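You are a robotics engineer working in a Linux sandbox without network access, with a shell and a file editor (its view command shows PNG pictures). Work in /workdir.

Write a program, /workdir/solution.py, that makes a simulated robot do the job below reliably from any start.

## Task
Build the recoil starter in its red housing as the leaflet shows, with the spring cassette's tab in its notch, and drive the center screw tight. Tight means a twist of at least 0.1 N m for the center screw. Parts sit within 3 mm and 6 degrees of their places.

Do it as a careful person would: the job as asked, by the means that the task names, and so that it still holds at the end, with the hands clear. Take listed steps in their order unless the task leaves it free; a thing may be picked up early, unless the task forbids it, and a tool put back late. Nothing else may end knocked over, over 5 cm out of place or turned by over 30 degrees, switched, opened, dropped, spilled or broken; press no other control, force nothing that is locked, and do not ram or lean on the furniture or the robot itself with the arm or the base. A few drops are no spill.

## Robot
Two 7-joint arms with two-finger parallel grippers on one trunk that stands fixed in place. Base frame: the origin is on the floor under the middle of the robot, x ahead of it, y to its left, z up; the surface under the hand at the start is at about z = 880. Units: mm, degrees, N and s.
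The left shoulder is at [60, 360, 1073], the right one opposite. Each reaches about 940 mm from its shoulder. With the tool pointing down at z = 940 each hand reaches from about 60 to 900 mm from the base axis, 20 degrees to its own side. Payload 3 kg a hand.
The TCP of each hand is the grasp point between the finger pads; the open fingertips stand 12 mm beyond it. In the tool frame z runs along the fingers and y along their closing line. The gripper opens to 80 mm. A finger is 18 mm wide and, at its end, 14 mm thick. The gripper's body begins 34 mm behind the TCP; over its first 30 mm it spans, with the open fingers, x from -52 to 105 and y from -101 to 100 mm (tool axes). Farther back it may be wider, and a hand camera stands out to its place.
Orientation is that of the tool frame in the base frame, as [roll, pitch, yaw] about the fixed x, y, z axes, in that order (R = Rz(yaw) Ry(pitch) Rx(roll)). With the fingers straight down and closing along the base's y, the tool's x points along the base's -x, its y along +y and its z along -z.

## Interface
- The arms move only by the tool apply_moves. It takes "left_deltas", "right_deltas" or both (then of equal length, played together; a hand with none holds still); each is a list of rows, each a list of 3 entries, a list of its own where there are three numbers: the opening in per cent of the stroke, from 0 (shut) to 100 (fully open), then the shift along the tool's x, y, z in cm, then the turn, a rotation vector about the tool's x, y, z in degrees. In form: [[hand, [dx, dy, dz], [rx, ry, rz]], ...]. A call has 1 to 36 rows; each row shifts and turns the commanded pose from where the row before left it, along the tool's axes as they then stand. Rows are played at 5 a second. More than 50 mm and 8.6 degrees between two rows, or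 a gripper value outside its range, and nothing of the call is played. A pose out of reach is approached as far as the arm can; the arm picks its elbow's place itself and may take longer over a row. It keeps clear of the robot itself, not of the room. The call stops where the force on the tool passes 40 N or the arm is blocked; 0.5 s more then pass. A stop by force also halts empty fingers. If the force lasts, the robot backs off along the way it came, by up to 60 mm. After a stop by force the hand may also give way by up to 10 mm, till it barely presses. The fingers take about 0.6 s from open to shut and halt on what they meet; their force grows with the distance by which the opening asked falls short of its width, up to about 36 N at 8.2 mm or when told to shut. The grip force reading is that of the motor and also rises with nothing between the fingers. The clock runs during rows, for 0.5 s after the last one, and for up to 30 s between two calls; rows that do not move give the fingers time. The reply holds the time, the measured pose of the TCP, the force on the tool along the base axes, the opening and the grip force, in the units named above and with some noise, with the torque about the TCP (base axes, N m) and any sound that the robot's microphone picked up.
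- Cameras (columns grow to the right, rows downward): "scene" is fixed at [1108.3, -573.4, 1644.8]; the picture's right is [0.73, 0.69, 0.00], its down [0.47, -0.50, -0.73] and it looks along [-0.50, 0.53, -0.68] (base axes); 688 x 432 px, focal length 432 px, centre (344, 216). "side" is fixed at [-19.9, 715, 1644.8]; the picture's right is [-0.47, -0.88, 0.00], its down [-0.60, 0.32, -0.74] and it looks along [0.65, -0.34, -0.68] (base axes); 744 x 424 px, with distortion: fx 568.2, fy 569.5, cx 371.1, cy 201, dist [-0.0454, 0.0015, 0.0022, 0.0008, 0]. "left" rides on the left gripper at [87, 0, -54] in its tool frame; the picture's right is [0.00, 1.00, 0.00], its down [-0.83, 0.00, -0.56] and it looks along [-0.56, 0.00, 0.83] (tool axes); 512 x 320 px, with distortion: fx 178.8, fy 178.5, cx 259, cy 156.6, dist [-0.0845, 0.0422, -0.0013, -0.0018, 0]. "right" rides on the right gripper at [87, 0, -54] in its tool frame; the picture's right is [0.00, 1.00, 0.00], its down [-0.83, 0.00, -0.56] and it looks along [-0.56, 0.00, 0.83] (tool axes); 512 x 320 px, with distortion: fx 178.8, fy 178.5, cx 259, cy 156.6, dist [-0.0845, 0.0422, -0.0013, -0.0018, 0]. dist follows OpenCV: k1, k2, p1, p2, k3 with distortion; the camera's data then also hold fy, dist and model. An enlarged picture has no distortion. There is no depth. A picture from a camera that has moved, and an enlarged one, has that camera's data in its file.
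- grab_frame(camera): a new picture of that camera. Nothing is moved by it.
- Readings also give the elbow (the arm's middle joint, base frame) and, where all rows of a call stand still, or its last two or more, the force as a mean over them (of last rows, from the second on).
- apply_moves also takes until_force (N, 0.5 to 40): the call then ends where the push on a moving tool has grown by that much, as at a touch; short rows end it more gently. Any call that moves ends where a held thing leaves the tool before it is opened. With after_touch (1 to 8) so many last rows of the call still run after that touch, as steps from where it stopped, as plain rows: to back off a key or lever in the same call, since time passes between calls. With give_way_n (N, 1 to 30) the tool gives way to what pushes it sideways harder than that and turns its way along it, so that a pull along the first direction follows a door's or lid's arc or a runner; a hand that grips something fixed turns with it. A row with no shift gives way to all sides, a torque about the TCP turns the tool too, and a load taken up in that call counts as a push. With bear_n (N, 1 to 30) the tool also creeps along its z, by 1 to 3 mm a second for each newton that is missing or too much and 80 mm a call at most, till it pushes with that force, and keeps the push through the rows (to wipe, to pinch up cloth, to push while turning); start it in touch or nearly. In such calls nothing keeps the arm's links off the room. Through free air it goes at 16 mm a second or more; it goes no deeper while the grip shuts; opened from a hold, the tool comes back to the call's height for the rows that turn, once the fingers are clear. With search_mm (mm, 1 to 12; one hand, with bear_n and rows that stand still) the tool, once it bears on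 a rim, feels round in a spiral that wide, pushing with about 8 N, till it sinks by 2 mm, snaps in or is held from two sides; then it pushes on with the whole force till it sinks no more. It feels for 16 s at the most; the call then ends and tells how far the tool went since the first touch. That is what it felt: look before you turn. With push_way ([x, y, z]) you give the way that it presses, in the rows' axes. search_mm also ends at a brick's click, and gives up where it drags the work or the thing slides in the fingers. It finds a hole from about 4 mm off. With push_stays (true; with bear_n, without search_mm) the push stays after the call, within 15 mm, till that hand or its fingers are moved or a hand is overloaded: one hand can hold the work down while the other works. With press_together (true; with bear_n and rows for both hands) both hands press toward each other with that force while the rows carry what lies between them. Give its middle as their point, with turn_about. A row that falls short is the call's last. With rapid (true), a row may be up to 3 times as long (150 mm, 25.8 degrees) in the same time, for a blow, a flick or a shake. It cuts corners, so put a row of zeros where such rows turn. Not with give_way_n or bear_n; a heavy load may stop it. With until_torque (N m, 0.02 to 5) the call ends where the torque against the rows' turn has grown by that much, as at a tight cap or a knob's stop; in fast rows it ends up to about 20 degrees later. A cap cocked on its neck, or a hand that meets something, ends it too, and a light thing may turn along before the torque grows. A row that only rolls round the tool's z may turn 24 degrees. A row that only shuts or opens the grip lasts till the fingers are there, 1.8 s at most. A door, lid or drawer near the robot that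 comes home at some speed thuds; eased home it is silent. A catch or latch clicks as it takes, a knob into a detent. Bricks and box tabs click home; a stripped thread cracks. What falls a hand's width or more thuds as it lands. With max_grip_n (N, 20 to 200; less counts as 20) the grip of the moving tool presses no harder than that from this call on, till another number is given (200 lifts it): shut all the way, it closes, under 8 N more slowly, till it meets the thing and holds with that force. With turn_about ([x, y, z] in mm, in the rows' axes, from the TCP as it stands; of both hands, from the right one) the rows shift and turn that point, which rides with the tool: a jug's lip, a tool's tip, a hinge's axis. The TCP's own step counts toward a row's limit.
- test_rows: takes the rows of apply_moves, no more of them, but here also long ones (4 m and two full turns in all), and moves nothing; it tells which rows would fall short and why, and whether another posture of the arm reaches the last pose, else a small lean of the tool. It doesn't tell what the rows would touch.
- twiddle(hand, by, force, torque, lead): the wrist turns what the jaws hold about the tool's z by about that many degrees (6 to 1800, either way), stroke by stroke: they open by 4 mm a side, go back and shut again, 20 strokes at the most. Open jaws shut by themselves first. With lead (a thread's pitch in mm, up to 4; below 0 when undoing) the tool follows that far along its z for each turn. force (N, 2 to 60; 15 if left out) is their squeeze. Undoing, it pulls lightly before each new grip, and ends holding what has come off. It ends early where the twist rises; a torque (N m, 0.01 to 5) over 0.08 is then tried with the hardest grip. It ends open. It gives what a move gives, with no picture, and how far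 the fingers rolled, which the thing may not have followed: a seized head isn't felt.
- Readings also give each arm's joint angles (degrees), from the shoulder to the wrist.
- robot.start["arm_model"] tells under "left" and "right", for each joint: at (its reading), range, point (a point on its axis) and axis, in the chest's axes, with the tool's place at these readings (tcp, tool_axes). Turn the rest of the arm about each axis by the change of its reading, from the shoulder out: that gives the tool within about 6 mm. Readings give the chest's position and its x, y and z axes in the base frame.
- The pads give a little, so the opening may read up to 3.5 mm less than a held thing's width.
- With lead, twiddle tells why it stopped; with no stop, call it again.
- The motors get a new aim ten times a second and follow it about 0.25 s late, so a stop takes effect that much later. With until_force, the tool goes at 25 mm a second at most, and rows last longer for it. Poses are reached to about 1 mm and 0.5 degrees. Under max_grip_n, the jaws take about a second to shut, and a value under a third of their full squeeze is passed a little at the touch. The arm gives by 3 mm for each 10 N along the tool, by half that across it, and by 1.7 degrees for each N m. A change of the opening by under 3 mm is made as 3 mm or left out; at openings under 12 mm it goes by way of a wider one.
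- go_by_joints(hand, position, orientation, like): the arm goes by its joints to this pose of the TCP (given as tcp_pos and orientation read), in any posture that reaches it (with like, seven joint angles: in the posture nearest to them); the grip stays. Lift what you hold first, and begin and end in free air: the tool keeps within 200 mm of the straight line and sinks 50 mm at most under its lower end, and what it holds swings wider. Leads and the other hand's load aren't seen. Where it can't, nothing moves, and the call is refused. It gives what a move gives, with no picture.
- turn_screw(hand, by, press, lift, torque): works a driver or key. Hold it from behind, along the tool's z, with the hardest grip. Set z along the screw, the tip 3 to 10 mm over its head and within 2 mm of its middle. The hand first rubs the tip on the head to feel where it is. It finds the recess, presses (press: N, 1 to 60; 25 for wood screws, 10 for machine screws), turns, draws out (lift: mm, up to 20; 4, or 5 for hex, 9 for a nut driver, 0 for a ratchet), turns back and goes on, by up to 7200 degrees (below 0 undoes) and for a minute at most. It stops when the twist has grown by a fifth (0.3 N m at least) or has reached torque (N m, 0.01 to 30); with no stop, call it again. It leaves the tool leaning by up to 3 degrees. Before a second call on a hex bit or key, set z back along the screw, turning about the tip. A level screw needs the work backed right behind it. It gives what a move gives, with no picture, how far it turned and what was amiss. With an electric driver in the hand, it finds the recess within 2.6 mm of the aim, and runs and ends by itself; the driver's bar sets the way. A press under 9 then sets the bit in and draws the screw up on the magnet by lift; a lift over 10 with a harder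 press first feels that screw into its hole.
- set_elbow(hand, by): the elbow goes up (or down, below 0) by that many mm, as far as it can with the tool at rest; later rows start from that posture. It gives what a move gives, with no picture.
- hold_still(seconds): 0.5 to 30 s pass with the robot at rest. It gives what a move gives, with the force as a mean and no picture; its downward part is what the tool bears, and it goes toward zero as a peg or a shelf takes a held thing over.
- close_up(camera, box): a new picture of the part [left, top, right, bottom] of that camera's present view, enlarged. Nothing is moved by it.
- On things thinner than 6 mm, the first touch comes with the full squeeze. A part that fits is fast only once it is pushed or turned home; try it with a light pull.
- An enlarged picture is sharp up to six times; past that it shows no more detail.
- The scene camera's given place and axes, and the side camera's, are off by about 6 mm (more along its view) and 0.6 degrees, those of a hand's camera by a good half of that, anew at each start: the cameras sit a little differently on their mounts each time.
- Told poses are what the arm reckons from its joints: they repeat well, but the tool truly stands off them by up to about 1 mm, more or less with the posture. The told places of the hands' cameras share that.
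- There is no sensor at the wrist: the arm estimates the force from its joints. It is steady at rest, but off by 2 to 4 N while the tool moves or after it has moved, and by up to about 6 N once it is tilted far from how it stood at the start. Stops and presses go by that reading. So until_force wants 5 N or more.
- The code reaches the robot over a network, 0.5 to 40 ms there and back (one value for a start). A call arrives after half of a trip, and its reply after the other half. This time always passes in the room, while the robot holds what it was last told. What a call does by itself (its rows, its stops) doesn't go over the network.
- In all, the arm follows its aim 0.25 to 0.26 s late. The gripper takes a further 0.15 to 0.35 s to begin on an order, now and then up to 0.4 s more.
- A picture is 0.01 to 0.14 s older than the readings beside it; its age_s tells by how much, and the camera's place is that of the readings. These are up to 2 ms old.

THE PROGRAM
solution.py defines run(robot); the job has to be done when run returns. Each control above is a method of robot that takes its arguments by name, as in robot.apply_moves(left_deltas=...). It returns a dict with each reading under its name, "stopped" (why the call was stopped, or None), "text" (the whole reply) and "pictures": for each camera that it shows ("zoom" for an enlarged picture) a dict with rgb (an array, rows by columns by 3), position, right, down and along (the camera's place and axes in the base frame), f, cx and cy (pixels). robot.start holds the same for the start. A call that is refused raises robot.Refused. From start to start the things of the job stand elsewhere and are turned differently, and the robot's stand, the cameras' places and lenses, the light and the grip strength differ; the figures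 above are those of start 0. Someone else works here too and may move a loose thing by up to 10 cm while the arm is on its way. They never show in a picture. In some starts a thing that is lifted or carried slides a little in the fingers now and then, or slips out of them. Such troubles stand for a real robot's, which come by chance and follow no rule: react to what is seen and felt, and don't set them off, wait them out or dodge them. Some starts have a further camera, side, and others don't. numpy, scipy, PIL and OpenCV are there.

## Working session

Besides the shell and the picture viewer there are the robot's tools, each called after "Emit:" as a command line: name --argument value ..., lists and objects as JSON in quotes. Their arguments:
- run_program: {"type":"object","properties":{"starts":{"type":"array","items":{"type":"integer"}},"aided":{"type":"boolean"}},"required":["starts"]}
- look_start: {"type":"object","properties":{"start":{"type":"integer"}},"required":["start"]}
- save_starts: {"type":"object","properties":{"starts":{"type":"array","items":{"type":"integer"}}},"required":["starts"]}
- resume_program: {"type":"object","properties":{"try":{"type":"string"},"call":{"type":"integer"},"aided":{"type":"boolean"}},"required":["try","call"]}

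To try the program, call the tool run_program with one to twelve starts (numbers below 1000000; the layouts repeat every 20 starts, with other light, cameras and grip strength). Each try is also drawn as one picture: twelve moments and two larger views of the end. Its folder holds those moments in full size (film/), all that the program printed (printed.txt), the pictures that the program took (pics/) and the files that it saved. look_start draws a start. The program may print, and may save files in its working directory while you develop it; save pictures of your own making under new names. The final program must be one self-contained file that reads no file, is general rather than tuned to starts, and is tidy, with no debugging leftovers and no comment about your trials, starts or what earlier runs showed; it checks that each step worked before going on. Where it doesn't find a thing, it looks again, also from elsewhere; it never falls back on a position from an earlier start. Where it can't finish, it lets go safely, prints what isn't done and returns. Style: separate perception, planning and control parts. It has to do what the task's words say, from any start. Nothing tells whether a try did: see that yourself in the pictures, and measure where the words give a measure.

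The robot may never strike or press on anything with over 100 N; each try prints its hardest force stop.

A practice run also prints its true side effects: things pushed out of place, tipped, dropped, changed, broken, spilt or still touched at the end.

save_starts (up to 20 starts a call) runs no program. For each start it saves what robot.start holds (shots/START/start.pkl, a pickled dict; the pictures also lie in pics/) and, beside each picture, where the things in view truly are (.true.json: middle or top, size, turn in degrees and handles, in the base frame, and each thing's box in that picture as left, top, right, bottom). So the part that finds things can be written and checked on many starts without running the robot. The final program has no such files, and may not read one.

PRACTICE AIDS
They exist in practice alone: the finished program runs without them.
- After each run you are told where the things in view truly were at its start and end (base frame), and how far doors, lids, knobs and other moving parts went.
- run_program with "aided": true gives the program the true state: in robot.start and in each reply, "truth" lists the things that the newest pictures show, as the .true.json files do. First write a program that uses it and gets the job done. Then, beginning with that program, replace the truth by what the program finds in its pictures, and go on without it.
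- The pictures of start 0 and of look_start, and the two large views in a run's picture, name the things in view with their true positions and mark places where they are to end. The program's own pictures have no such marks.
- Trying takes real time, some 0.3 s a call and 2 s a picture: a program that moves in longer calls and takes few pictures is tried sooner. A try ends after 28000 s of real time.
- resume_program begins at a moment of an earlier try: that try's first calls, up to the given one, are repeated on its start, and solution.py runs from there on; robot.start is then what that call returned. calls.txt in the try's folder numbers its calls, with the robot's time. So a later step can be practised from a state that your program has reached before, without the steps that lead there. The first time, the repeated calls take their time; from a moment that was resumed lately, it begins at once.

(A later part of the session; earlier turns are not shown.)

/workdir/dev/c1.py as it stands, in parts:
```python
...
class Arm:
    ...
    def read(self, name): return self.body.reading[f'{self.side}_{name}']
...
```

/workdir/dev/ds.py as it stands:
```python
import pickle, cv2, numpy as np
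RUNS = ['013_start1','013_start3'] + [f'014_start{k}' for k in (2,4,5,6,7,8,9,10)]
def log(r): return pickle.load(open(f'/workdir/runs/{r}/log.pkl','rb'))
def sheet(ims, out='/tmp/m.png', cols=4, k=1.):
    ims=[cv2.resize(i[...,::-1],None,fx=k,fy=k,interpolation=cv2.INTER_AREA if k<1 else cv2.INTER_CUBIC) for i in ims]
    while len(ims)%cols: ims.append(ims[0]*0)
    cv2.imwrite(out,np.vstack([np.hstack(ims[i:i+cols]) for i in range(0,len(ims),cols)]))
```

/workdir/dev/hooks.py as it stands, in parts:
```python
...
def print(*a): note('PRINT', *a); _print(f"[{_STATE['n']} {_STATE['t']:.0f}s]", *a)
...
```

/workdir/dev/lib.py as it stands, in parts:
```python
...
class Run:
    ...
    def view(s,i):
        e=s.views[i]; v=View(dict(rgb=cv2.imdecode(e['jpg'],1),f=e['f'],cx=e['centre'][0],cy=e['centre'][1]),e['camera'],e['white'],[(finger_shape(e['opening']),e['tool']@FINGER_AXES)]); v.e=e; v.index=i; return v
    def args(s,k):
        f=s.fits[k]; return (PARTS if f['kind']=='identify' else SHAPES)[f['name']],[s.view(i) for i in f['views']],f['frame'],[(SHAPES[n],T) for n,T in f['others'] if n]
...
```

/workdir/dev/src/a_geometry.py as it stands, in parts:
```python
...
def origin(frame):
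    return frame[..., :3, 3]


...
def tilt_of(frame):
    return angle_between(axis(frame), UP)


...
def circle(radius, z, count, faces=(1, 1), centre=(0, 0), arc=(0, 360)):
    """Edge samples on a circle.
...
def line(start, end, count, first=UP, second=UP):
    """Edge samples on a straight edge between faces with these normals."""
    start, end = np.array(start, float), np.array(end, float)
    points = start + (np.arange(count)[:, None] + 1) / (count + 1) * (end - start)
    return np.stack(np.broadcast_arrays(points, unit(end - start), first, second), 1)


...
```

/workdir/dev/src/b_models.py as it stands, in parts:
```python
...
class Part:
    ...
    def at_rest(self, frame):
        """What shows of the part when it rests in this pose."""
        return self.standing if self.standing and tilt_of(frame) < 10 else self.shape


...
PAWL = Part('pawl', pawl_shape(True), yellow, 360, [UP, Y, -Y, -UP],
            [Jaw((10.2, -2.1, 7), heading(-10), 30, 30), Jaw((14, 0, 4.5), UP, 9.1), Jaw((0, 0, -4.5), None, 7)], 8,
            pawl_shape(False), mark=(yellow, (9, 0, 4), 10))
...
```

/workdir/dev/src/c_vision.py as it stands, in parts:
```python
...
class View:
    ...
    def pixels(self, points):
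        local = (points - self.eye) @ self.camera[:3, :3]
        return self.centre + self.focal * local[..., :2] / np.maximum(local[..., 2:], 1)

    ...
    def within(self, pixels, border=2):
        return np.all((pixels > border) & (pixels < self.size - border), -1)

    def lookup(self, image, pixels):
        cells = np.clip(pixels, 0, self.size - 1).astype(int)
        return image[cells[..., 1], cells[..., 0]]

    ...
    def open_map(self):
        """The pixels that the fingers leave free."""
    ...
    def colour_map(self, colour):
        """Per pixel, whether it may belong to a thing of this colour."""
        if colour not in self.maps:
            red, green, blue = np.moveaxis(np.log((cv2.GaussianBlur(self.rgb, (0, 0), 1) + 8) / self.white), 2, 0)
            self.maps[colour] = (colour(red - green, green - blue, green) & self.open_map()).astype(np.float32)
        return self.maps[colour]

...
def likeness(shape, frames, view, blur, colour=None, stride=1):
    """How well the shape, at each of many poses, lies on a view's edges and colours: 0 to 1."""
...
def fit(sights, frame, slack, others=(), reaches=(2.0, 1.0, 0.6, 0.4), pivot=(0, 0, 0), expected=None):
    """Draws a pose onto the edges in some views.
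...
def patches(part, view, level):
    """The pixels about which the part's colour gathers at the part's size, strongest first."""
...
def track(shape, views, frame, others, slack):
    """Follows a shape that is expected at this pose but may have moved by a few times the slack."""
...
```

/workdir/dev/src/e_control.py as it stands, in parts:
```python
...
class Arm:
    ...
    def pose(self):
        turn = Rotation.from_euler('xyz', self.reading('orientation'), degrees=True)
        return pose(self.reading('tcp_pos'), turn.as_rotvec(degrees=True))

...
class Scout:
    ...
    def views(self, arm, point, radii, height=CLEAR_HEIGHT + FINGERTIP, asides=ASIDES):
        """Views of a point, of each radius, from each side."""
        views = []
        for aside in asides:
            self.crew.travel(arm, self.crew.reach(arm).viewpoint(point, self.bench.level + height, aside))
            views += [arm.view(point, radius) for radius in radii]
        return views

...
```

```bash
cd /workdir; cut -c1-210 runs/017_start11/events.txt | head -70; echo; cut -c1-210 runs/017_start12/events.txt | grep -v guess
```

```text
[6 6s] calibrate sup 0.78 [209.  197.5 182. ] [1.6, -4.0, 5.7, -0.1, -0.3, -0.3] 0.5s
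[12 11s] calibrate sup 0.89 [183.  174.  164.5] [-1.8, -0.5, -2.2, -0.1, -0.0, 0.2] 0.5s
[12 11s]   guess housing scene [([768.0, -24.0, 876.0], 0, 0.48), ([-682.0, -1250.0, 867.0], 0, 0.28), ([-10.0, 226.0, 884.0], 0, 0.21)] 0.3s
[14 15s]   guess housing 0 [([768.0, -19.0, 890.0], 0, 0.53)] 0.1s
[21 21s]   #0 identify housing examine sup 0.91 [767.6, -19.6, 889.6, 0.0, 0.1, 119.9] d [ -0.7  -0.6  -0.8   0.    0.1 119.8] 1.0s
[27 34s]   guess screwdriver 3 [] 0.0s
[27 34s]   guess screwdriver 4 [([693.0, -350.0, 893.0], 87, 0.67), ([680.0, -32.0, 887.0], 87, 0.4)] 0.1s
[31 37s]   #1 identify screwdriver examine sup 0.75 [691.3, -348.5, 896.9, -67.6, -66.7, -71.2] d [-1.6  1.9  4.3  0.1 -0.  -0.2] 0.4s
[31 37s]   guess rope reel 3 [([768.0, 161.0, 889.0], 0, 0.8)] 0.1s
[31 37s]   guess rope reel 4 [([651.0, -194.0, 917.0], 0, 0.11)] 0.1s
[36 45s]   #2 identify rope reel examine sup 0.87 [767.7, 161.6, 889.4, -0.0, -0.0, 20.2] d [-0.8  0.5  0.5 -0.  -0.  -0.1] 0.6s
[36 45s]   guess spring cassette 3 [([791.0, 273.0, 886.0], 0, 0.68)] 0.0s
[36 45s]   guess spring cassette 4 [] 0.0s
[40 49s]   #3 identify spring cassette examine sup 0.71 [787.6, 271.5, 889.5, -0.1, 0.0, 54.3] d [-3.9 -1.7  3.8 -0.1 -0.   0. ] 0.6s
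[40 49s]   guess friction plate 3 [([1014.0, 421.0, 877.0], 0, 0.31), ([936.0, 29.0, 889.0], 0, 0.26)] 0.1s
[40 49s]   guess friction plate 4 [([845.0, -302.0, 882.0], 0, 0.67), ([958.0, -127.0, 879.0], 0, 0.25)] 0.1s
[45 57s]   #4 identify friction plate examine sup 0.66 [839.8, -299.6, 890.4, -0.1, 0.1, -0.0] d [-5.6  2.3  8.1 -0.1  0.1 -2.5] 0.7s
[45 57s]   guess pawl 3 [([905.0, 376.0, 891.0], 90, 0.46), ([938.0, -10.0, 883.0], 0, 0.43), ([900.0, 412.0, 885.0], 0, 0.42)] 0.6s
[45 57s]   guess pawl 4 [([763.0, -220.0, 900.0], 0, 0.57), ([928.0, -58.0, 891.0], 0, 0.47), ([955.0, -149.0, 878.0], 0, 0.39)] 0.7s
[49 63s]   #5 identify pawl examine sup 0.96 [761.7, -220.1, 902.9, 0.0, -0.0, -0.3] d [-1.7 -0.1  2.9  0.  -0.  -0.2] 1.4s
[49 63s]   guess pawl 3 [([905.0, 376.0, 891.0], 90, 0.46), ([938.0, -10.0, 883.0], 0, 0.43), ([900.0, 412.0, 885.0], 0, 0.42)] 0.6s
[49 63s]   guess pawl 4 [([928.0, -58.0, 891.0], 0, 0.47), ([955.0, -149.0, 878.0], 0, 0.39), ([830.0, -320.0, 885.0], 0, 0.38)] 0.6s
[53 69s]   #6 identify pawl examine sup 0.19 [847.1, -307.7, 867.0, -31.8, -100.2, -107.0] d [ 17.2  12.5 -18.4 -70.2  60.2  69.4] 1.3s
[57 74s]   #7 identify pawl examine sup 0.24 [834.2, -273.8, 892.2, -0.0, 0.0, -21.6] d [  3.9   1.8 -12.   -0.    0.   87.6] 1.3s
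[57 74s]   guess friction collar 3 [([685.0, 173.0, 888.0], 90, 0.66), ([682.0, 268.0, 901.0], 90, 0.43), ([937.0, 406.0, 887.0], 0, 0.29)] 0.5s
[57 74s]   guess friction collar 4 [([850.0, -208.0, 876.0], 0, 0.68), ([696.0, -314.0, 893.0], 90, 0.44), ([695.0, -259.0, 907.0], 90, 0.41)] 0.5s
[61 80s]   #8 identify friction collar examine sup 0.78 [837.6, -210.0, 889.9, -0.0, 0.1, -0.0] d [-12.7  -2.1  13.5  -0.    0.1   8.8] 0.6s
[61 80s]   guess center screw 3 [([763.0, 241.0, 898.0], 0, 0.64), ([759.0, -0.0, 939.0], 0, 0.63), ([929.0, 402.0, 888.0], 0, 0.56)] 0.6s
[61 80s]   guess center screw 4 [([760.0, -39.0, 938.0], 0, 0.58), ([777.0, -273.0, 874.0], 0, 0.58), ([693.0, -264.0, 910.0], 80, 0.38)] 0.6s
[66 90s]   #9 identify center screw examine sup 0.00 [762.6, 240.8, 897.8, 0.0, -0.0, -1.2] d [ 0.  0.  0. -0. -0.  0.] 0.8s
[71 99s]   #10 identify center screw examine sup 0.41 [755.7, -2.1, 943.8, 0.0, 0.0, 0.0] d [-3.7 -1.7  4.9  0.   0.  17.9] 0.8s
[75 104s]   #11 identify center screw examine sup 0.44 [766.0, -9.0, 937.5, 56.2, -65.6, 66.5] d [  5.9  30.2  -0.4  57.6 -63.7  64. ] 0.8s
[75 104s] SURVEY [('housing', [767.6, -19.6, 889.6, -0.1, 0.1, -0.1]), ('spring cassette', [787.6, 271.5, 889.5, -0.1, 0.0, 54.3]), ('rope reel', [767.7, 161.6, 889.4, -0.0, -0.0, 20.2]), ('friction collar', [8
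[83 120s]   guess friction collar 27 [([685.0, 173.0, 887.0], 90, 0.66), ([682.0, 268.0, 901.0], 90, 0.45), ([929.0, 405.0, 890.0], 0, 0.27)] 0.5s
[83 120s]   guess friction collar 28 [([847.0, -209.0, 881.0], 0, 0.66), ([696.0, -319.0, 891.0], 90, 0.47), ([696.0, -259.0, 907.0], 90, 0.44)] 0.6s
[83 120s]   guess friction collar 29 [([670.0, 160.0, 899.0], 90, 0.4), ([679.0, 262.0, 892.0], 90, 0.34), ([682.0, -173.0, 924.0], 90, 0.26)] 0.5s
[88 129s]   #12 identify friction collar examine sup 0.37 [675.7, 173.7, 896.9, -0.1, -107.0, -0.1] d [ -9.    0.3   9.9   0.1 -17.   -1.2] 0.7s
[88 129s] FALSE friction collar 0.66 True False
[93 136s]   #13 identify friction collar examine sup 0.58 [694.0, -322.6, 897.4, 0.8, -119.3, 0.4] d [ -2.4  -3.5   6.5   0.1 -29.3   1.1] 0.7s
[93 136s] FALSE friction collar 0.47 True True
[98 142s]   #14 identify friction collar examine sup 0.39 [686.7, 271.5, 880.5, -82.5, -0.0, -159.9] d [  5.    3.1 -20.2   0.5 -35.4  -1.5] 0.7s
[98 142s] FALSE friction collar 0.45 True False
[103 149s]   #15 identify friction collar examine sup 0.49 [694.9, -261.0, 902.8, -2.5, -124.0, -1.4] d [ -1.2  -2.1  -4.1  -1.3 -34.   -0.4] 0.7s
[103 149s] FALSE friction collar 0.44 True False
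[107 154s]   #16 identify friction collar examine sup 0.38 [772.7, -242.5, 903.4, 77.4, -0.1, 162.4] d [ -2.4  -4.6   3.7  33.1 -29.  -93.5] 0.7s
[107 154s] FALSE friction collar 0.4 True False
[107 154s]   guess pawl 27 [([901.0, 409.0, 883.0], 0, 0.45), ([903.0, 373.0, 891.0], 90, 0.44), ([927.0, 19.0, 891.0], 0, 0.41)] 0.9s
[107 154s]   guess pawl 28 [([765.0, -219.0, 894.0], 0, 0.61), ([923.0, -62.0, 895.0], 0, 0.45), ([928.0, -108.0, 898.0], 0, 0.44)] 1.0s
[107 154s]   guess pawl 29 [([767.0, -174.0, 898.0], 0, 0.65), ([925.0, -143.0, 889.0], 0, 0.41), ([691.0, -140.0, 909.0], 90, 0.16)] 0.3s
[111 160s]   #17 identify pawl examine sup 0.95 [761.8, -171.8, 902.5, 0.7, -0.1, -0.5] d [-4.9  2.2  4.5  0.7 -0.1  0.1] 1.4s
[111 160s] FALSE pawl 0.65 True True
[115 165s]   #18 identify pawl examine sup 0.60 [945.3, -63.0, 886.1, -9.1, -78.5, 101.3] d [  22.2   -0.9   -9.    68.9   58.5 -133. ] 1.5s
[115 165s] FALSE pawl 0.45 False True
[120 175s]   #19 identify pawl examine sup 0.39 [900.3, 380.8, 885.6, 0.0, -0.0, 88.1] d [ -0.3 -27.8   2.3   0.   -0.  167.9] 1.4s
[120 175s] FALSE pawl 0.45 False False
[125 184s]   #20 identify pawl examine sup 0.55 [932.0, -103.7, 895.4, 71.1, -4.0, -55.4] d [  4.5   4.1  -3.   44.1 -52.7  26.8] 1.4s
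[125 184s] FALSE pawl 0.44 False True
[130 195s]   #21 identify pawl examine sup 0.56 [931.8, 20.3, 888.5, -27.0, 27.1, -86.6] d [ 4.4  1.5 -2.2 -0.4 34.6 -1.2] 1.4s
[130 195s] FALSE pawl 0.41 False True
[130 195s]   guess center screw 27 [([763.0, 242.0, 893.0], 0, 0.69), ([758.0, 3.0, 941.0], 0, 0.63), ([925.0, 398.0, 888.0], 0, 0.6)] 0.6s
[130 195s]   guess center screw 28 [([762.0, -41.0, 937.0], 0, 0.6), ([777.0, -273.0, 874.0], 0, 0.55), ([693.0, -339.0, 884.0], 80, 0.34)] 0.6s
[130 195s]   guess center screw 29 [([745.0, -26.0, 938.0], 0, 0.54), ([674.0, 152.0, 886.0], 0, 0.49), ([673.0, 254.0, 886.0], 0, 0.47)] 0.6s
[130 195s] Traceback (most recent call last):
  File "solution.py", line 1704, in run
    try: _run(robot)
         ~~~~^^^^^^^
  File "solution.py", line 1720, in _exp
    if sc > LIKELY and all(length((m(f) - m(o))[:2]) > 25 for o in seen) and n < 5:
                       ~~~^^^^^^^^^^^^^^^^^^^^^^^^^^^^^^^^^^^^^^^^^^^^^^
  File "solution.py", line 1720, in <genexpr>

[6 5s] calibrate sup 0.84 [177.5 188.  189. ] [-3.6, 0.9, -4.7, 0.0, -0.2, -0.1] 0.6s
[12 10s] calibrate sup 0.87 [177.5 183.  182. ] [1.2, -2.6, -1.8, 0.1, -0.5, 0.2] 0.5s
[21 21s]   #0 identify housing examine sup 0.92 [768.6, -21.8, 888.4, -0.1, -0.1, 119.9] d [   0.4    0.     0.     0.2   -0.  -165.2] 0.9s
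[31 38s]   #1 identify screwdriver examine sup 0.76 [692.1, -349.6, 895.0, -67.5, -66.7, -71.2] d [-0.5 -0.9 11.6  0.2 -0.   0.2] 0.4s
[36 46s]   #2 identify rope reel examine sup 0.91 [768.3, 161.6, 888.7, -0.1, -0.1, 20.3] d [  0.3  -0.2  -0.3  -0.2   0.2 179.5] 0.6s
[40 50s]   #3 identify spring cassette examine sup 0.71 [787.8, 271.4, 888.9, -0.0, -0.1, 54.7] d [  -6.1   -5.3   11.1    0.1   -0.1 -135.5] 0.6s
[45 59s]   #4 identify friction plate examine sup 0.89 [840.5, -301.7, 888.2, -0.1, -0.0, 0.0] d [-3.3  1.6  5.  -0.1 -0.  -8.5] 0.7s
[49 65s]   #5 identify pawl examine sup 0.99 [762.6, -221.5, 901.2, 0.0, -0.0, -0.4] d [-1.5 -0.7  5.1  0.  -0.   0.4] 1.4s
[53 71s]   #6 identify pawl examine sup 0.98 [762.9, -173.5, 900.7, 0.0, -0.0, -0.3] d [-1.2 -1.6  4.2  0.  -0.   2.3] 1.3s
[57 77s]   #7 identify friction collar examine sup 0.87 [839.0, -211.6, 887.7, -0.0, -0.1, 0.0] d [-8.5 -1.7  7.8 -0.  -0.1 -9.6] 0.6s
[62 86s]   #8 identify center screw examine sup 0.00 [763.0, 241.4, 895.4, 0.0, 0.0, 5.3] d [ 0.  0.  0.  0. -0.  0.] 0.8s
[67 95s]   #9 identify center screw examine sup 0.36 [745.2, -3.4, 962.5, 90.6, -38.1, 107.3] d [-15.7  -2.3  23.6  90.7 -23.2  94.7] 0.8s
[71 101s]   #10 identify center screw examine sup 0.97 [768.5, -271.2, 892.0, 0.0, -0.0, -0.0] d [-7.2  2.9 13.1  0.  -0.   2.7] 0.8s
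[71 101s] SURVEY [('housing', [768.6, -21.8, 888.4, 0.0, -0.1, -0.1]), ('spring cassette', [787.8, 271.4, 888.9, -0.0, -0.1, 54.7]), ('rope reel', [768.3, 161.6, 888.7, -0.1, -0.1, 20.3]), ('friction collar', [
[84 125s]   #11 identify friction collar examine sup 0.43 [680.6, 175.1, 891.4, -96.6, -0.0, -151.8] d [ -4.8  -0.3 -11.1 -38.9  -0.2 175.1] 0.7s
[84 125s] FALSE friction collar 0.63 True False
[89 132s]   #12 identify friction collar examine sup 0.58 [692.6, -323.8, 899.5, 1.2, -119.0, 0.7] d [ -3.6  -2.5   8.6   0.5 -29.    0.2] 0.7s
[89 132s] FALSE friction collar 0.47 True True
[94 139s]   #13 identify friction collar examine sup 0.39 [681.5, 272.9, 886.7, -88.8, -88.9, -54.1] d [ -1.2  -0.1  -1.9 -21.3  21.5  88.9] 0.7s
[94 139s] FALSE friction collar 0.46 True False
[99 146s]   #14 identify friction collar examine sup 0.42 [694.5, -265.0, 903.2, -2.0, -123.7, -1.0] d [ -1.5  -4.4  -1.2  -0.6 -33.7  -1.6] 0.7s
[99 146s] FALSE friction collar 0.46 True False
[103 152s]   #15 identify pawl examine sup 0.64 [947.7, -72.8, 883.5, -1.8, -82.1, 103.5] d [  15.1   -7.5   -2.3   63.3   66.5 -129.8] 1.5s
[103 152s] FALSE pawl 0.47 False True
[107 162s]    ! apply_moves ['the left wrist leant on something, up to 6 N']
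[108 162s]   #16 identify pawl examine sup 0.50 [916.3, 397.0, 868.7, 19.9, -42.4, -91.3] d [ 16.2  27.9 -17.7 -58.1  18.8 159.5] 1.5s
[108 162s] FALSE pawl 0.45 False True
[109 166s]    ! apply_moves ['the left wrist leant on something, up to 11 N']
[113 171s]   #17 identify pawl examine sup 0.06 [843.1, -314.6, 882.2, -14.7, 4.4, 123.8] d [  6.7  -4.3 -11.7  -7.6 -10.1 -14.9] 1.4s
[113 171s] FALSE pawl 0.39 True False
[118 182s]   #18 identify pawl examine sup 0.60 [933.4, 19.9, 894.0, 96.1, 104.8, 62.1] d [  -5.5  -28.2   11.7 -148.9   -4.2  -70.9] 1.5s
[118 182s] FALSE pawl 0.38 False True
[123 192s]   #19 identify pawl examine sup 0.37 [965.4, -153.9, 885.4, -0.0, -0.0, -2.4] d [  3.8  -8.6   2.9 -89.7 -10.4 -14.2] 1.4s
[123 192s] FALSE pawl 0.38 False False
[128 203s]   #20 identify center screw examine sup 0.24 [782.0, 239.2, 890.2, -14.4, -62.3, -23.3] d [ 18.8  -2.1  -5.1 -11.2 -63.2 -28.7] 0.9s
[128 203s] FALSE center screw 0.69 True False
[133 211s]   #21 identify center screw examine sup 0.30 [746.1, -4.4, 963.3, 94.1, -34.2, 111.4] d [-14.5  -4.1  24.   94.  -31.1 109. ] 0.9s
[133 211s] FALSE center screw 0.59 True False
[137 216s]   #22 identify center screw examine sup 0.00 [761.6, -39.4, 934.7, 0.0, -0.0, -7.9] d [ 0.  0.  0.  0. -0.  0.] 0.9s
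[137 216s] FALSE center screw 0.56 True False
[142 226s]   #23 identify center screw examine sup 0.30 [786.6, 29.8, 896.8, 46.3, -70.5, 54.9] d [  0.9   7.8  10.7  53.8 -63.   43.2] 0.9s
[142 226s] FALSE center screw 0.56 True False
[146 231s]   #24 identify center screw examine sup 0.46 [916.9, 397.7, 910.6, -156.3, -17.4, -75.6] d [  -9.4   -1.1   21.5 -157.6  -28.7  -77.4] 0.9s
[146 231s] FALSE center screw 0.56 False False
```

```bash
cd /workdir; cat > /tmp/t.py <<'EOF'
exec(open('/workdir/dev/lib.py').read())
R=Run('017_start11')
v=R.view(4); im=v.rgb.astype(np.uint8).copy()
m=np.dstack([v.colour_map(yellow)*255,v.colour_map(silver)*255,v.colour_map(ivory)*255]).astype(np.uint8)
for p in patches(PAWL,v,889)[:10]: cv2.circle(im,tuple(int(a) for a in p),8,(255,0,255),1)
from PIL import Image
sc=np.array(Image.open('start0/pics/000_scene.png').convert('RGB'))
sheet([im,m,sc,np.array(Image.open('start0/pics/000_side.png').convert('RGB'))],2)
print(im.shape, patches(PAWL,v,889))
EOF
OMP_NUM_THREADS=1 python /tmp/t.py; grep -n "def sheet" -A10 dev/ds.py
```

```text
4:def sheet(ims, out='/tmp/m.png', cols=4, k=1.):
5-    ims=[cv2.resize(i[...,::-1],None,fx=k,fy=k,interpolation=cv2.INTER_AREA if k<1 else cv2.INTER_CUBIC) for i in ims]
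6-    while len(ims)%cols: ims.append(ims[0]*0)
7-    cv2.imwrite(out,np.vstack([np.hstack(ims[i:i+cols]) for i in range(0,len(ims),cols)]))Traceback (most recent call last):
  File "/tmp/t.py", line 8, in <module>
    sheet([im,m,sc,np.array(Image.open('start0/pics/000_side.png').convert('RGB'))],2)
    ~~~~~^^^^^^^^^^^^^^^^^^^^^^^^^^^^^^^^^^^^^^^^^^^^^^^^^^^^^^^^^^^^^^^^^^^^^^^^^^^^^
  File "/workdir/dev/ds.py", line 7, in sheet
    cv2.imwrite(out,np.vstack([np.hstack(ims[i:i+cols]) for i in range(0,len(ims),cols)]))
                               ~~~~~~~~~^^^^^^^^^^^^^^^
    return _nx.concatenate(arrs, 1, dtype=dtype, casting=casting)
           ~~~~~~~~~~~~~~~^^^^^^^^^^^^^^^^^^^^^^^^^^^^^^^^^^^^^^^
ValueError: all the input array dimensions except for the concatenation axis must match exactly, but along dimension 0, the array at index 0 has size 320 and the array at index 2 has size 432
```

View /tmp/m.png

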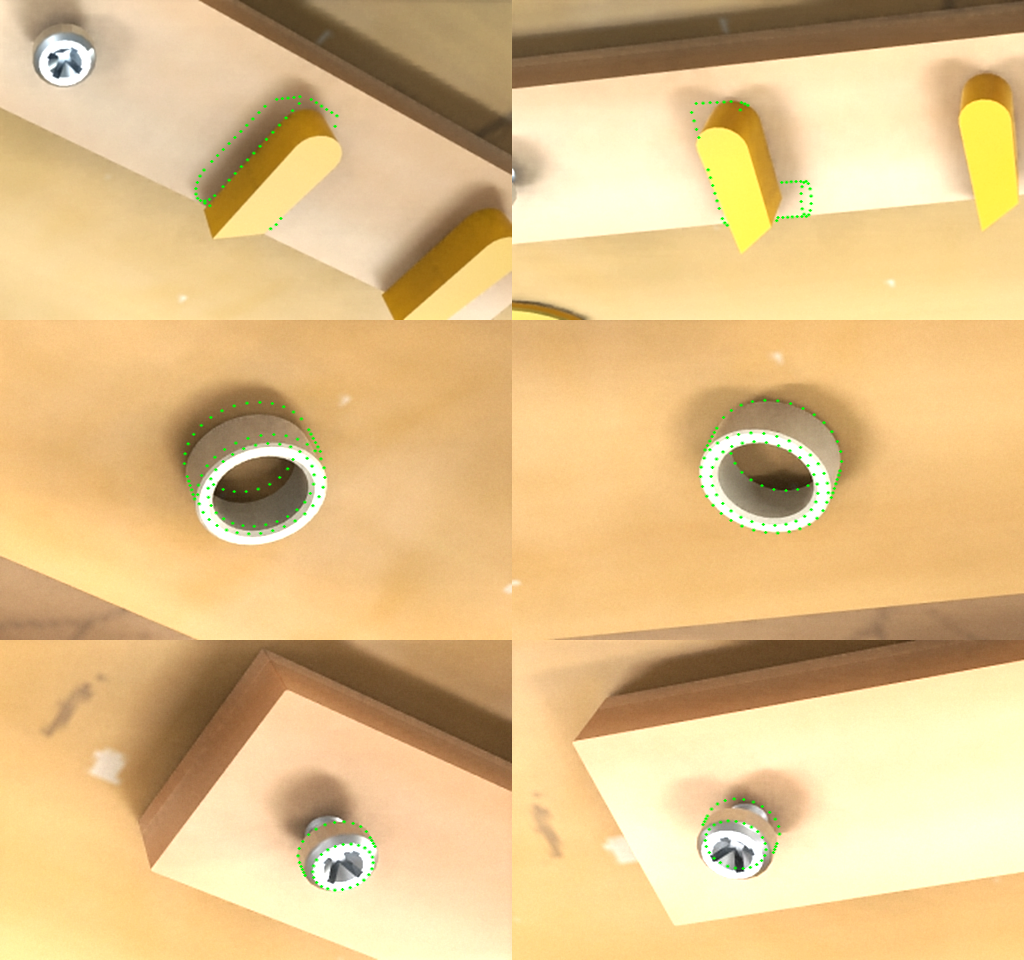

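```bash
cd /workdir; sed -i 's/^sheet(.*/sheet([cv2.resize(i,(700,438)) for i in (im,m,sc,np.array(Image.open("start0\/pics\/000_side.png").convert("RGB")))],cols=2)/' /tmp/t.py; OMP_NUM_THREADS=1 python /tmp/t.py
```

```text
(320, 512, 3) [[278.79 319.03]
 [173.41 219.39]
 [146.58 209.81]
 [253.88 167.66]
 [349.68 311.36]
 [307.53 175.32]
 [365.01  96.76]]
```

View /tmp/m.png

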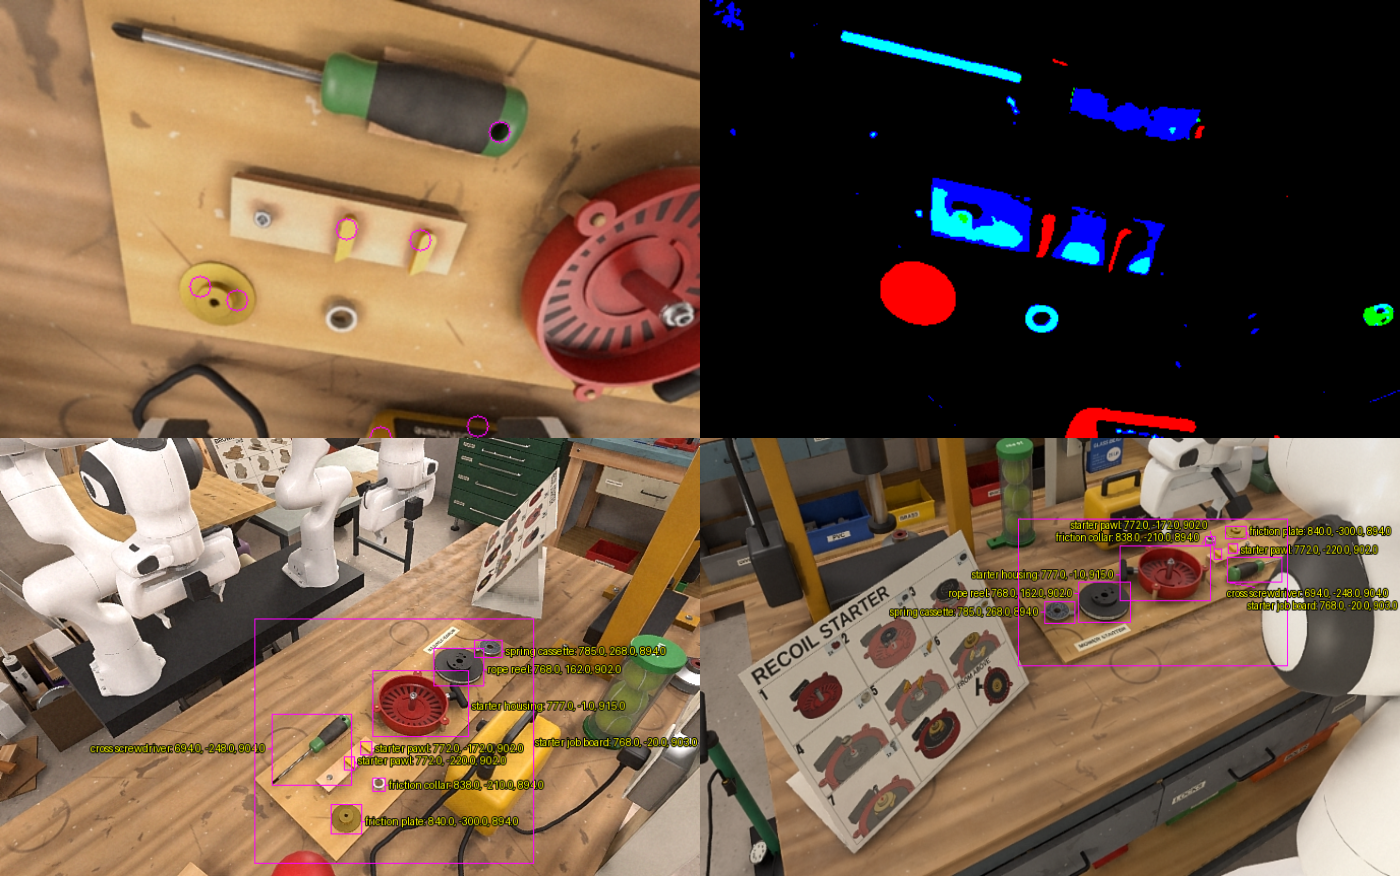

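```bash
cd /workdir; cat > /tmp/t.py <<'EOF'
exec(open('/workdir/dev/lib.py').read())
for n in ('017_start11','017_start12','015_start0','015_start2'):
    R=Run(n)
    for k,f in enumerate(R.fits):
        if f['kind']!='identify' or f['name']=='housing': continue
        part,V,fr,O=R.args(k); T=f['pose']; sh=part.at_rest(T)
        if f['support']==0: continue
        per=[fit([(sh,v)],T,[1,1,1,.5,.5,.5],O,(1.5,0.8,0.4),sh.middle) for v in V]
        per2=[track(sh,[v],T,O,(1,1,.5,.5)) for v in V]
        lk=[likeness(sh,p.pose[None],v,.35,part.colour)[0] for p,v in zip(per,V)]
        lk0=[likeness(sh,p.pose[None],v,.35)[0] for p,v in zip(per,V)]
        print(n[4:],k,f['name'][:10].ljust(10),origin(T).round(),int(tilt_of(T)),'sup %.2f'%f['support'],'per',np.array([p.support for p in per]),'per2',np.array([p.support for p in per2]),'lk',np.array(lk),'col',np.array(lk)/lk0)
EOF
OMP_NUM_THREADS=1 python /tmp/t.py | sort -k3,4 -s
```

```text
start11 10 center scr [756.  -2. 944.] 0 sup 0.41 per [0.23 0.35] per2 [0.5  0.58] lk [0.13 0.14] col [0.66 0.68]
start11 11 center scr [766.  -9. 937.] 80 sup 0.44 per [0.5  0.41] per2 [0.49 0.5 ] lk [0.15 0.22] col [0.6  0.79]
start12 9 center scr [745.  -3. 962.] 80 sup 0.36 per [0.5  0.25] per2 [0.52 0.34] lk [0.14 0.12] col [0.68 0.68]
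start12 10 center scr [ 768. -271.  892.] 0 sup 0.97 per [0.94 0.91] per2 [0.94 0.96] lk [0.65 0.55] col [0.95 0.84]
start12 20 center scr [782. 239. 890.] 63 sup 0.24 per [0.27 0.27] per2 [0.32 0.23] lk [0.2  0.17] col [0.73 0.68]
start12 21 center scr [746.  -4. 963.] 80 sup 0.30 per [0.44 0.16] per2 [0.48 0.16] lk [0.13 0.11] col [0.68 0.68]
start12 23 center scr [787.  30. 897.] 80 sup 0.30 per [0.25 0.32] per2 [0.29 0.33] lk [0.06 0.04] col [0.2 0.2]
start12 24 center scr [917. 398. 911.] 128 sup 0.46 per [0.5  0.38] per2 [0.52 0.39] lk [0.38 0.2 ] col [0.92 0.81]
start0 45 center scr [ 769. -269.  891.] 0 sup 0.68 per [0.89 0.56] per2 [0.89 0.97] lk [0.6  0.32] col [0.92 0.79]
start2 40 center scr [ 782. -283.  870.] 0 sup 0.36 per [0.12 0.54] per2 [0.21 0.68] lk [0.01 0.43] col [0.2  0.81]
start2 41 center scr [ 768. -271.  892.] 0 sup 0.97 per [0.91 0.93] per2 [0.91 0.93] lk [0.65 0.53] col [0.95 0.84]
start11 8 friction c [ 838. -210.  890.] 0 sup 0.78 per [0.79 0.77] per2 [0.78 0.77] lk [0.47 0.42] col [0.68 0.65]
start11 12 friction c [676. 174. 897.] 107 sup 0.37 per [0.09 0.59] per2 [0.13 0.62] lk [0.05 0.4 ] col [0.41 0.95]
start11 13 friction c [ 694. -323.  897.] 119 sup 0.58 per [0.42 0.77] per2 [0.61 0.75] lk [0.24 0.24] col [0.44 0.41]
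start11 14 friction c [687. 271. 881.] 54 sup 0.39 per [0.63 0.15] per2 [0.66 0.39] lk [0.33 0.16] col [0.92 0.92]
start11 15 friction c [ 695. -261.  903.] 124 sup 0.49 per [0.35 0.59] per2 [0.42 0.58] lk [0.2  0.28] col [0.52 0.47]
start11 16 friction c [ 773. -243.  903.] 50 sup 0.38 per [0.2  0.54] per2 [0.2  0.54] lk [0.1  0.34] col [0.71 1.  ]
start12 7 friction c [ 839. -212.  888.] 0 sup 0.87 per [0.86 0.88] per2 [0.87 0.88] lk [0.55 0.53] col [0.79 0.76]
start12 11 friction c [681. 175. 891.] 64 sup 0.43 per [0.3 0.7] per2 [0.33 0.7 ] lk [0.22 0.39] col [0.84 0.95]
start12 12 friction c [ 693. -324.  899.] 118 sup 0.58 per [0.57 0.72] per2 [0.72 0.72] lk [0.3  0.26] col [0.47 0.44]
start12 13 friction c [681. 273. 887.] 117 sup 0.39 per [0.18 0.62] per2 [0.16 0.63] lk [0.09 0.48] col [0.79 0.95]
start12 14 friction c [ 694. -265.  903.] 123 sup 0.42 per [0.44 0.4 ] per2 [0.47 0.52] lk [0.23 0.3 ] col [0.55 0.6 ]
start0 21 friction c [ 837. -210.  889.] 0 sup 0.52 per [0.45 0.88] per2 [0.87 0.89] lk [0.27 0.58] col [0.63 0.84]
start2 13 friction c [ 838. -211.  889.] 0 sup 0.83 per [0.84 0.84] per2 [0.85 0.84] lk [0.58 0.55] col [0.84 0.79]
start11 4 friction p [ 840. -300.  890.] 0 sup 0.66 per [0.93 0.89] per2 [0.92 0.9 ] lk [0.27 0.35] col [0.36 0.49]
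start12 4 friction p [ 841. -302.  888.] 0 sup 0.89 per [0.9  0.92] per2 [0.9  0.93] lk [0.35 0.61] col [0.47 0.81]
start0 39 friction p [ 841. -300.  889.] 0 sup 0.73 per [0.89 0.94] per2 [0.89 0.93] lk [0.25 0.52] col [0.33 0.71]
start2 32 friction p [ 840. -301.  888.] 0 sup 0.73 per [0.91 0.93] per2 [0.91 0.93] lk [0.24 0.63] col [0.31 0.87]
start11 5 pawl       [ 762. -220.  903.] 0 sup 0.96 per [0.95 0.99] per2 [0.95 0.99] lk [0.36 0.66] col [0.52 0.97]
start11 6 pawl       [ 847. -308.  867.] 85 sup 0.19 per [0.45 0.  ] per2 [0.33 0.  ] lk [0.22 0.23] col [0.71 0.87]
start11 7 pawl       [ 834. -274.  892.] 0 sup 0.24 per [0.16 0.31] per2 [0.16 0.38] lk [0.02 0.29] col [0.2  0.97]
start11 17 pawl       [ 762. -172.  902.] 0 sup 0.95 per [0.95 0.97] per2 [0.95 0.97] lk [0.37 0.68] col [0.55 1.  ]
start11 20 pawl       [ 932. -104.  895.] 67 sup 0.55 per [0.45 0.65] per2 [0.62 0.67] lk [0.37 0.45] col [0.92 0.97]
start12 5 pawl       [ 763. -221.  901.] 0 sup 0.99 per [0.99 1.  ] per2 [0.99 1.  ] lk [0.36 0.73] col [0.52 1.  ]
start12 6 pawl       [ 763. -173.  901.] 0 sup 0.98 per [0.96 1.  ] per2 [0.96 1.  ] lk [0.44 0.73] col [0.63 1.  ]
start12 17 pawl       [ 843. -315.  882.] 12 sup 0.06 per [0.12 0.  ] per2 [0.13 0.  ] lk [0.33 0.29] col [1. 1.]
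start12 19 pawl       [ 965. -154.  885.] 0 sup 0.37 per [0.25 0.48] per2 [0.25 0.47] lk [0.19 0.28] col [1. 1.]
start0 27 pawl       [ 762. -172.  903.] 0 sup 0.81 per [0.99 1.  ] per2 [0.99 1.  ] lk [0.5  0.72] col [0.71 1.  ]
start0 33 pawl       [ 762. -220.  903.] 0 sup 0.78 per [0.99 1.  ] per2 [0.99 1.  ] lk [0.36 0.71] col [0.52 1.  ]
start2 19 pawl       [ 781. -219.  902.] 89 sup 0.38 per [0.42 0.35] per2 [0.42 0.39] lk [0.15 0.33] col [0.63 0.92]
start2 20 pawl       [ 762. -173.  901.] 0 sup 0.99 per [0.99 1.  ] per2 [0.99 1.  ] lk [0.36 0.73] col [0.52 1.  ]
start2 26 pawl       [ 762. -221.  901.] 0 sup 0.99 per [0.99 1.  ] per2 [0.99 1.  ] lk [0.36 0.75] col [0.52 1.  ]
start11 19 pawl       [900. 381. 886.] 0 sup 0.39 per [0.43 0.4 ] per2 [0.47 0.45] lk [0.34 0.35] col [1. 1.]
start12 16 pawl       [916. 397. 869.] 41 sup 0.50 per [0.39 0.61] per2 [0.58 0.61] lk [0.26 0.37] col [1. 1.]
start11 21 pawl       [932.  20. 889.] 34 sup 0.56 per [0.51 0.56] per2 [0.55 0.58] lk [0.4  0.42] col [0.95 0.92]
start12 18 pawl       [933.  20. 894.] 127 sup 0.60 per [0.43 0.65] per2 [0.51 0.68] lk [0.45 0.46] col [1. 1.]
start11 18 pawl       [945. -63. 886.] 67 sup 0.60 per [0.39 0.75] per2 [0.75 0.76] lk [0.37 0.55] col [1. 1.]
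start12 15 pawl       [948. -73. 884.] 69 sup 0.64 per [0.65 0.68] per2 [0.66 0.74] lk [0.47 0.51] col [1. 1.]
start11 2 rope reel  [768. 162. 889.] 0 sup 0.87 per [0.9  0.83] per2 [0.9  0.83] lk [0.78 0.54] col [1.   0.71]
start12 2 rope reel  [768. 162. 889.] 0 sup 0.91 per [0.94 0.89] per2 [0.94 0.89] lk [0.79 0.53] col [1.   0.71]
start0 7 rope reel  [768. 161. 889.] 0 sup 0.91 per [0.93 0.9 ] per2 [0.93 0.9 ] lk [0.79 0.74] col [1.   0.97]
start0 9 rope reel  [769. 112. 905.] 17 sup 0.71 per [0.7 0.7] per2 [0.7 0.7] lk [0.52 0.52] col [0.97 1.  ]
start0 15 rope reel  [769. -19. 906.] 0 sup 0.86 per [0.91 0.88] per2 [0.91 0.88] lk [0.64 0.6 ] col [0.88 0.89]
start2 7 rope reel  [768. 162. 889.] 0 sup 0.86 per [0.88 0.79] per2 [0.9 0.8] lk [0.75 0.54] col [1.   0.73]
start11 1 screwdrive [ 691. -349.  897.] 86 sup 0.75 per [0.75 0.76] per2 [0.83 0.76] lk [0.66 0.45] col [1.   0.84]
start12 1 screwdrive [ 692. -350.  895.] 86 sup 0.76 per [0.8  0.74] per2 [0.84 0.74] lk [0.64 0.51] col [1.   0.92]
start0 57 screwdrive [ 692. -348.  896.] 87 sup 0.75 per [0.81 0.81] per2 [0.82 0.86] lk [0.68 0.54] col [1.   0.89]
start0 77 screwdrive [ 694. -347.  893.] 85 sup 0.83 per [0.92 0.84] per2 [0.91 0.88] lk [0.67 0.54] col [0.95 0.89]
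start2 53 screwdrive [ 691. -349.  896.] 86 sup 0.71 per [0.81 0.73] per2 [0.8  0.79] lk [0.67 0.52] col [1.   0.92]
start2 63 screwdrive [ 684. -347.  896.] 87 sup 0.86 per [0.92 0.83] per2 [0.92 0.84] lk [0.72 0.58] col [1.   0.92]
start11 3 spring cas [788. 272. 889.] 0 sup 0.71 per [0.71 0.75] per2 [0.71 0.73] lk [0.54 0.57] col [0.73 0.76]
start12 3 spring cas [788. 271. 889.] 0 sup 0.71 per [0.77 0.72] per2 [0.75 0.79] lk [0.62 0.62] col [0.84 0.81]
start0 1 spring cas [788. 271. 887.] 0 sup 0.64 per [0.66 0.66] per2 [0.77 0.73] lk [0.49 0.58] col [0.73 0.76]
start2 1 spring cas [788. 272. 889.] 0 sup 0.73 per [0.74 0.76] per2 [0.74 0.75] lk [0.62 0.65] col [0.84 0.81]
```

```bash
cd /workdir; cat > /tmp/t.py <<'EOF'
exec(open('/workdir/dev/lib.py').read())
import matplotlib
EOF
python /tmp/t.py 2>&1 | tail -1
cat > /tmp/t.py <<'EOF'
exec(open('/workdir/dev/lib.py').read())
D={}
spots={'pawltop':[(770,-172.5,911),(770,-220.5,911),(775,-173,911),(775,-221,911)],'plate':[(860,-300,891),(820,-300,891),(840,-320,891),(840,-280,891)],
 'board':[(x,y,889) for x in (730,805,865) for y in (-160,-250,-340)],'rack':[(768,-196,902),(768,-246,902),(768,-150,902)],'table':[(x,y,880) for x in(640,) for y in (-160,-250,-340)]+[(760,-390,880)]}
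for n in ('017_start11','017_start12','015_start0','015_start2'):
    R=Run(n)
    for i,e in enumerate(R.views[:34]):
        if e['held']: continue
        v=R.view(i)
        r,g,b=np.moveaxis(np.log((cv2.GaussianBlur(v.rgb,(0,0),1)+8)/v.white),2,0); t=np.dstack([r-g,g-b,g])
        for k,P in spots.items():
            P=np.array(P,float); u=v.pixels(P); ok=v.within(u,4)&v.lookup(v.open_map(),u)
            D.setdefault(k,[]).extend(v.lookup(t,u)[ok])
im=np.full((700,700,3),255,np.uint8)
col={'pawltop':(255,0,0),'plate':(255,140,0),'board':(0,0,255),'rack':(0,170,0),'table':(0,0,0)}
f=lambda r,y:(int((r+.2)*900),int(700-(y+.1)*500))
for a in np.arange(-.2,1.3,.1):
    cv2.line(im,f(a,-1),f(a,2),(220,220,220)); cv2.line(im,f(-1,a),f(1,a),(220,220,220)); cv2.putText(im,'%.1f'%a,(f(a,0)[0],690),0,.4,(0,0,0)); cv2.putText(im,'%.1f'%a,(0,f(0,a)[1]),0,.4,(0,0,0))
for k,P in D.items():
    for p in P: cv2.circle(im,f(p[0],p[1]),2,col[k],-1)
sheet([im],cols=1)
EOF
OMP_NUM_THREADS=1 python /tmp/t.py
```

```text
ModuleNotFoundError: No module named 'matplotlib'
```

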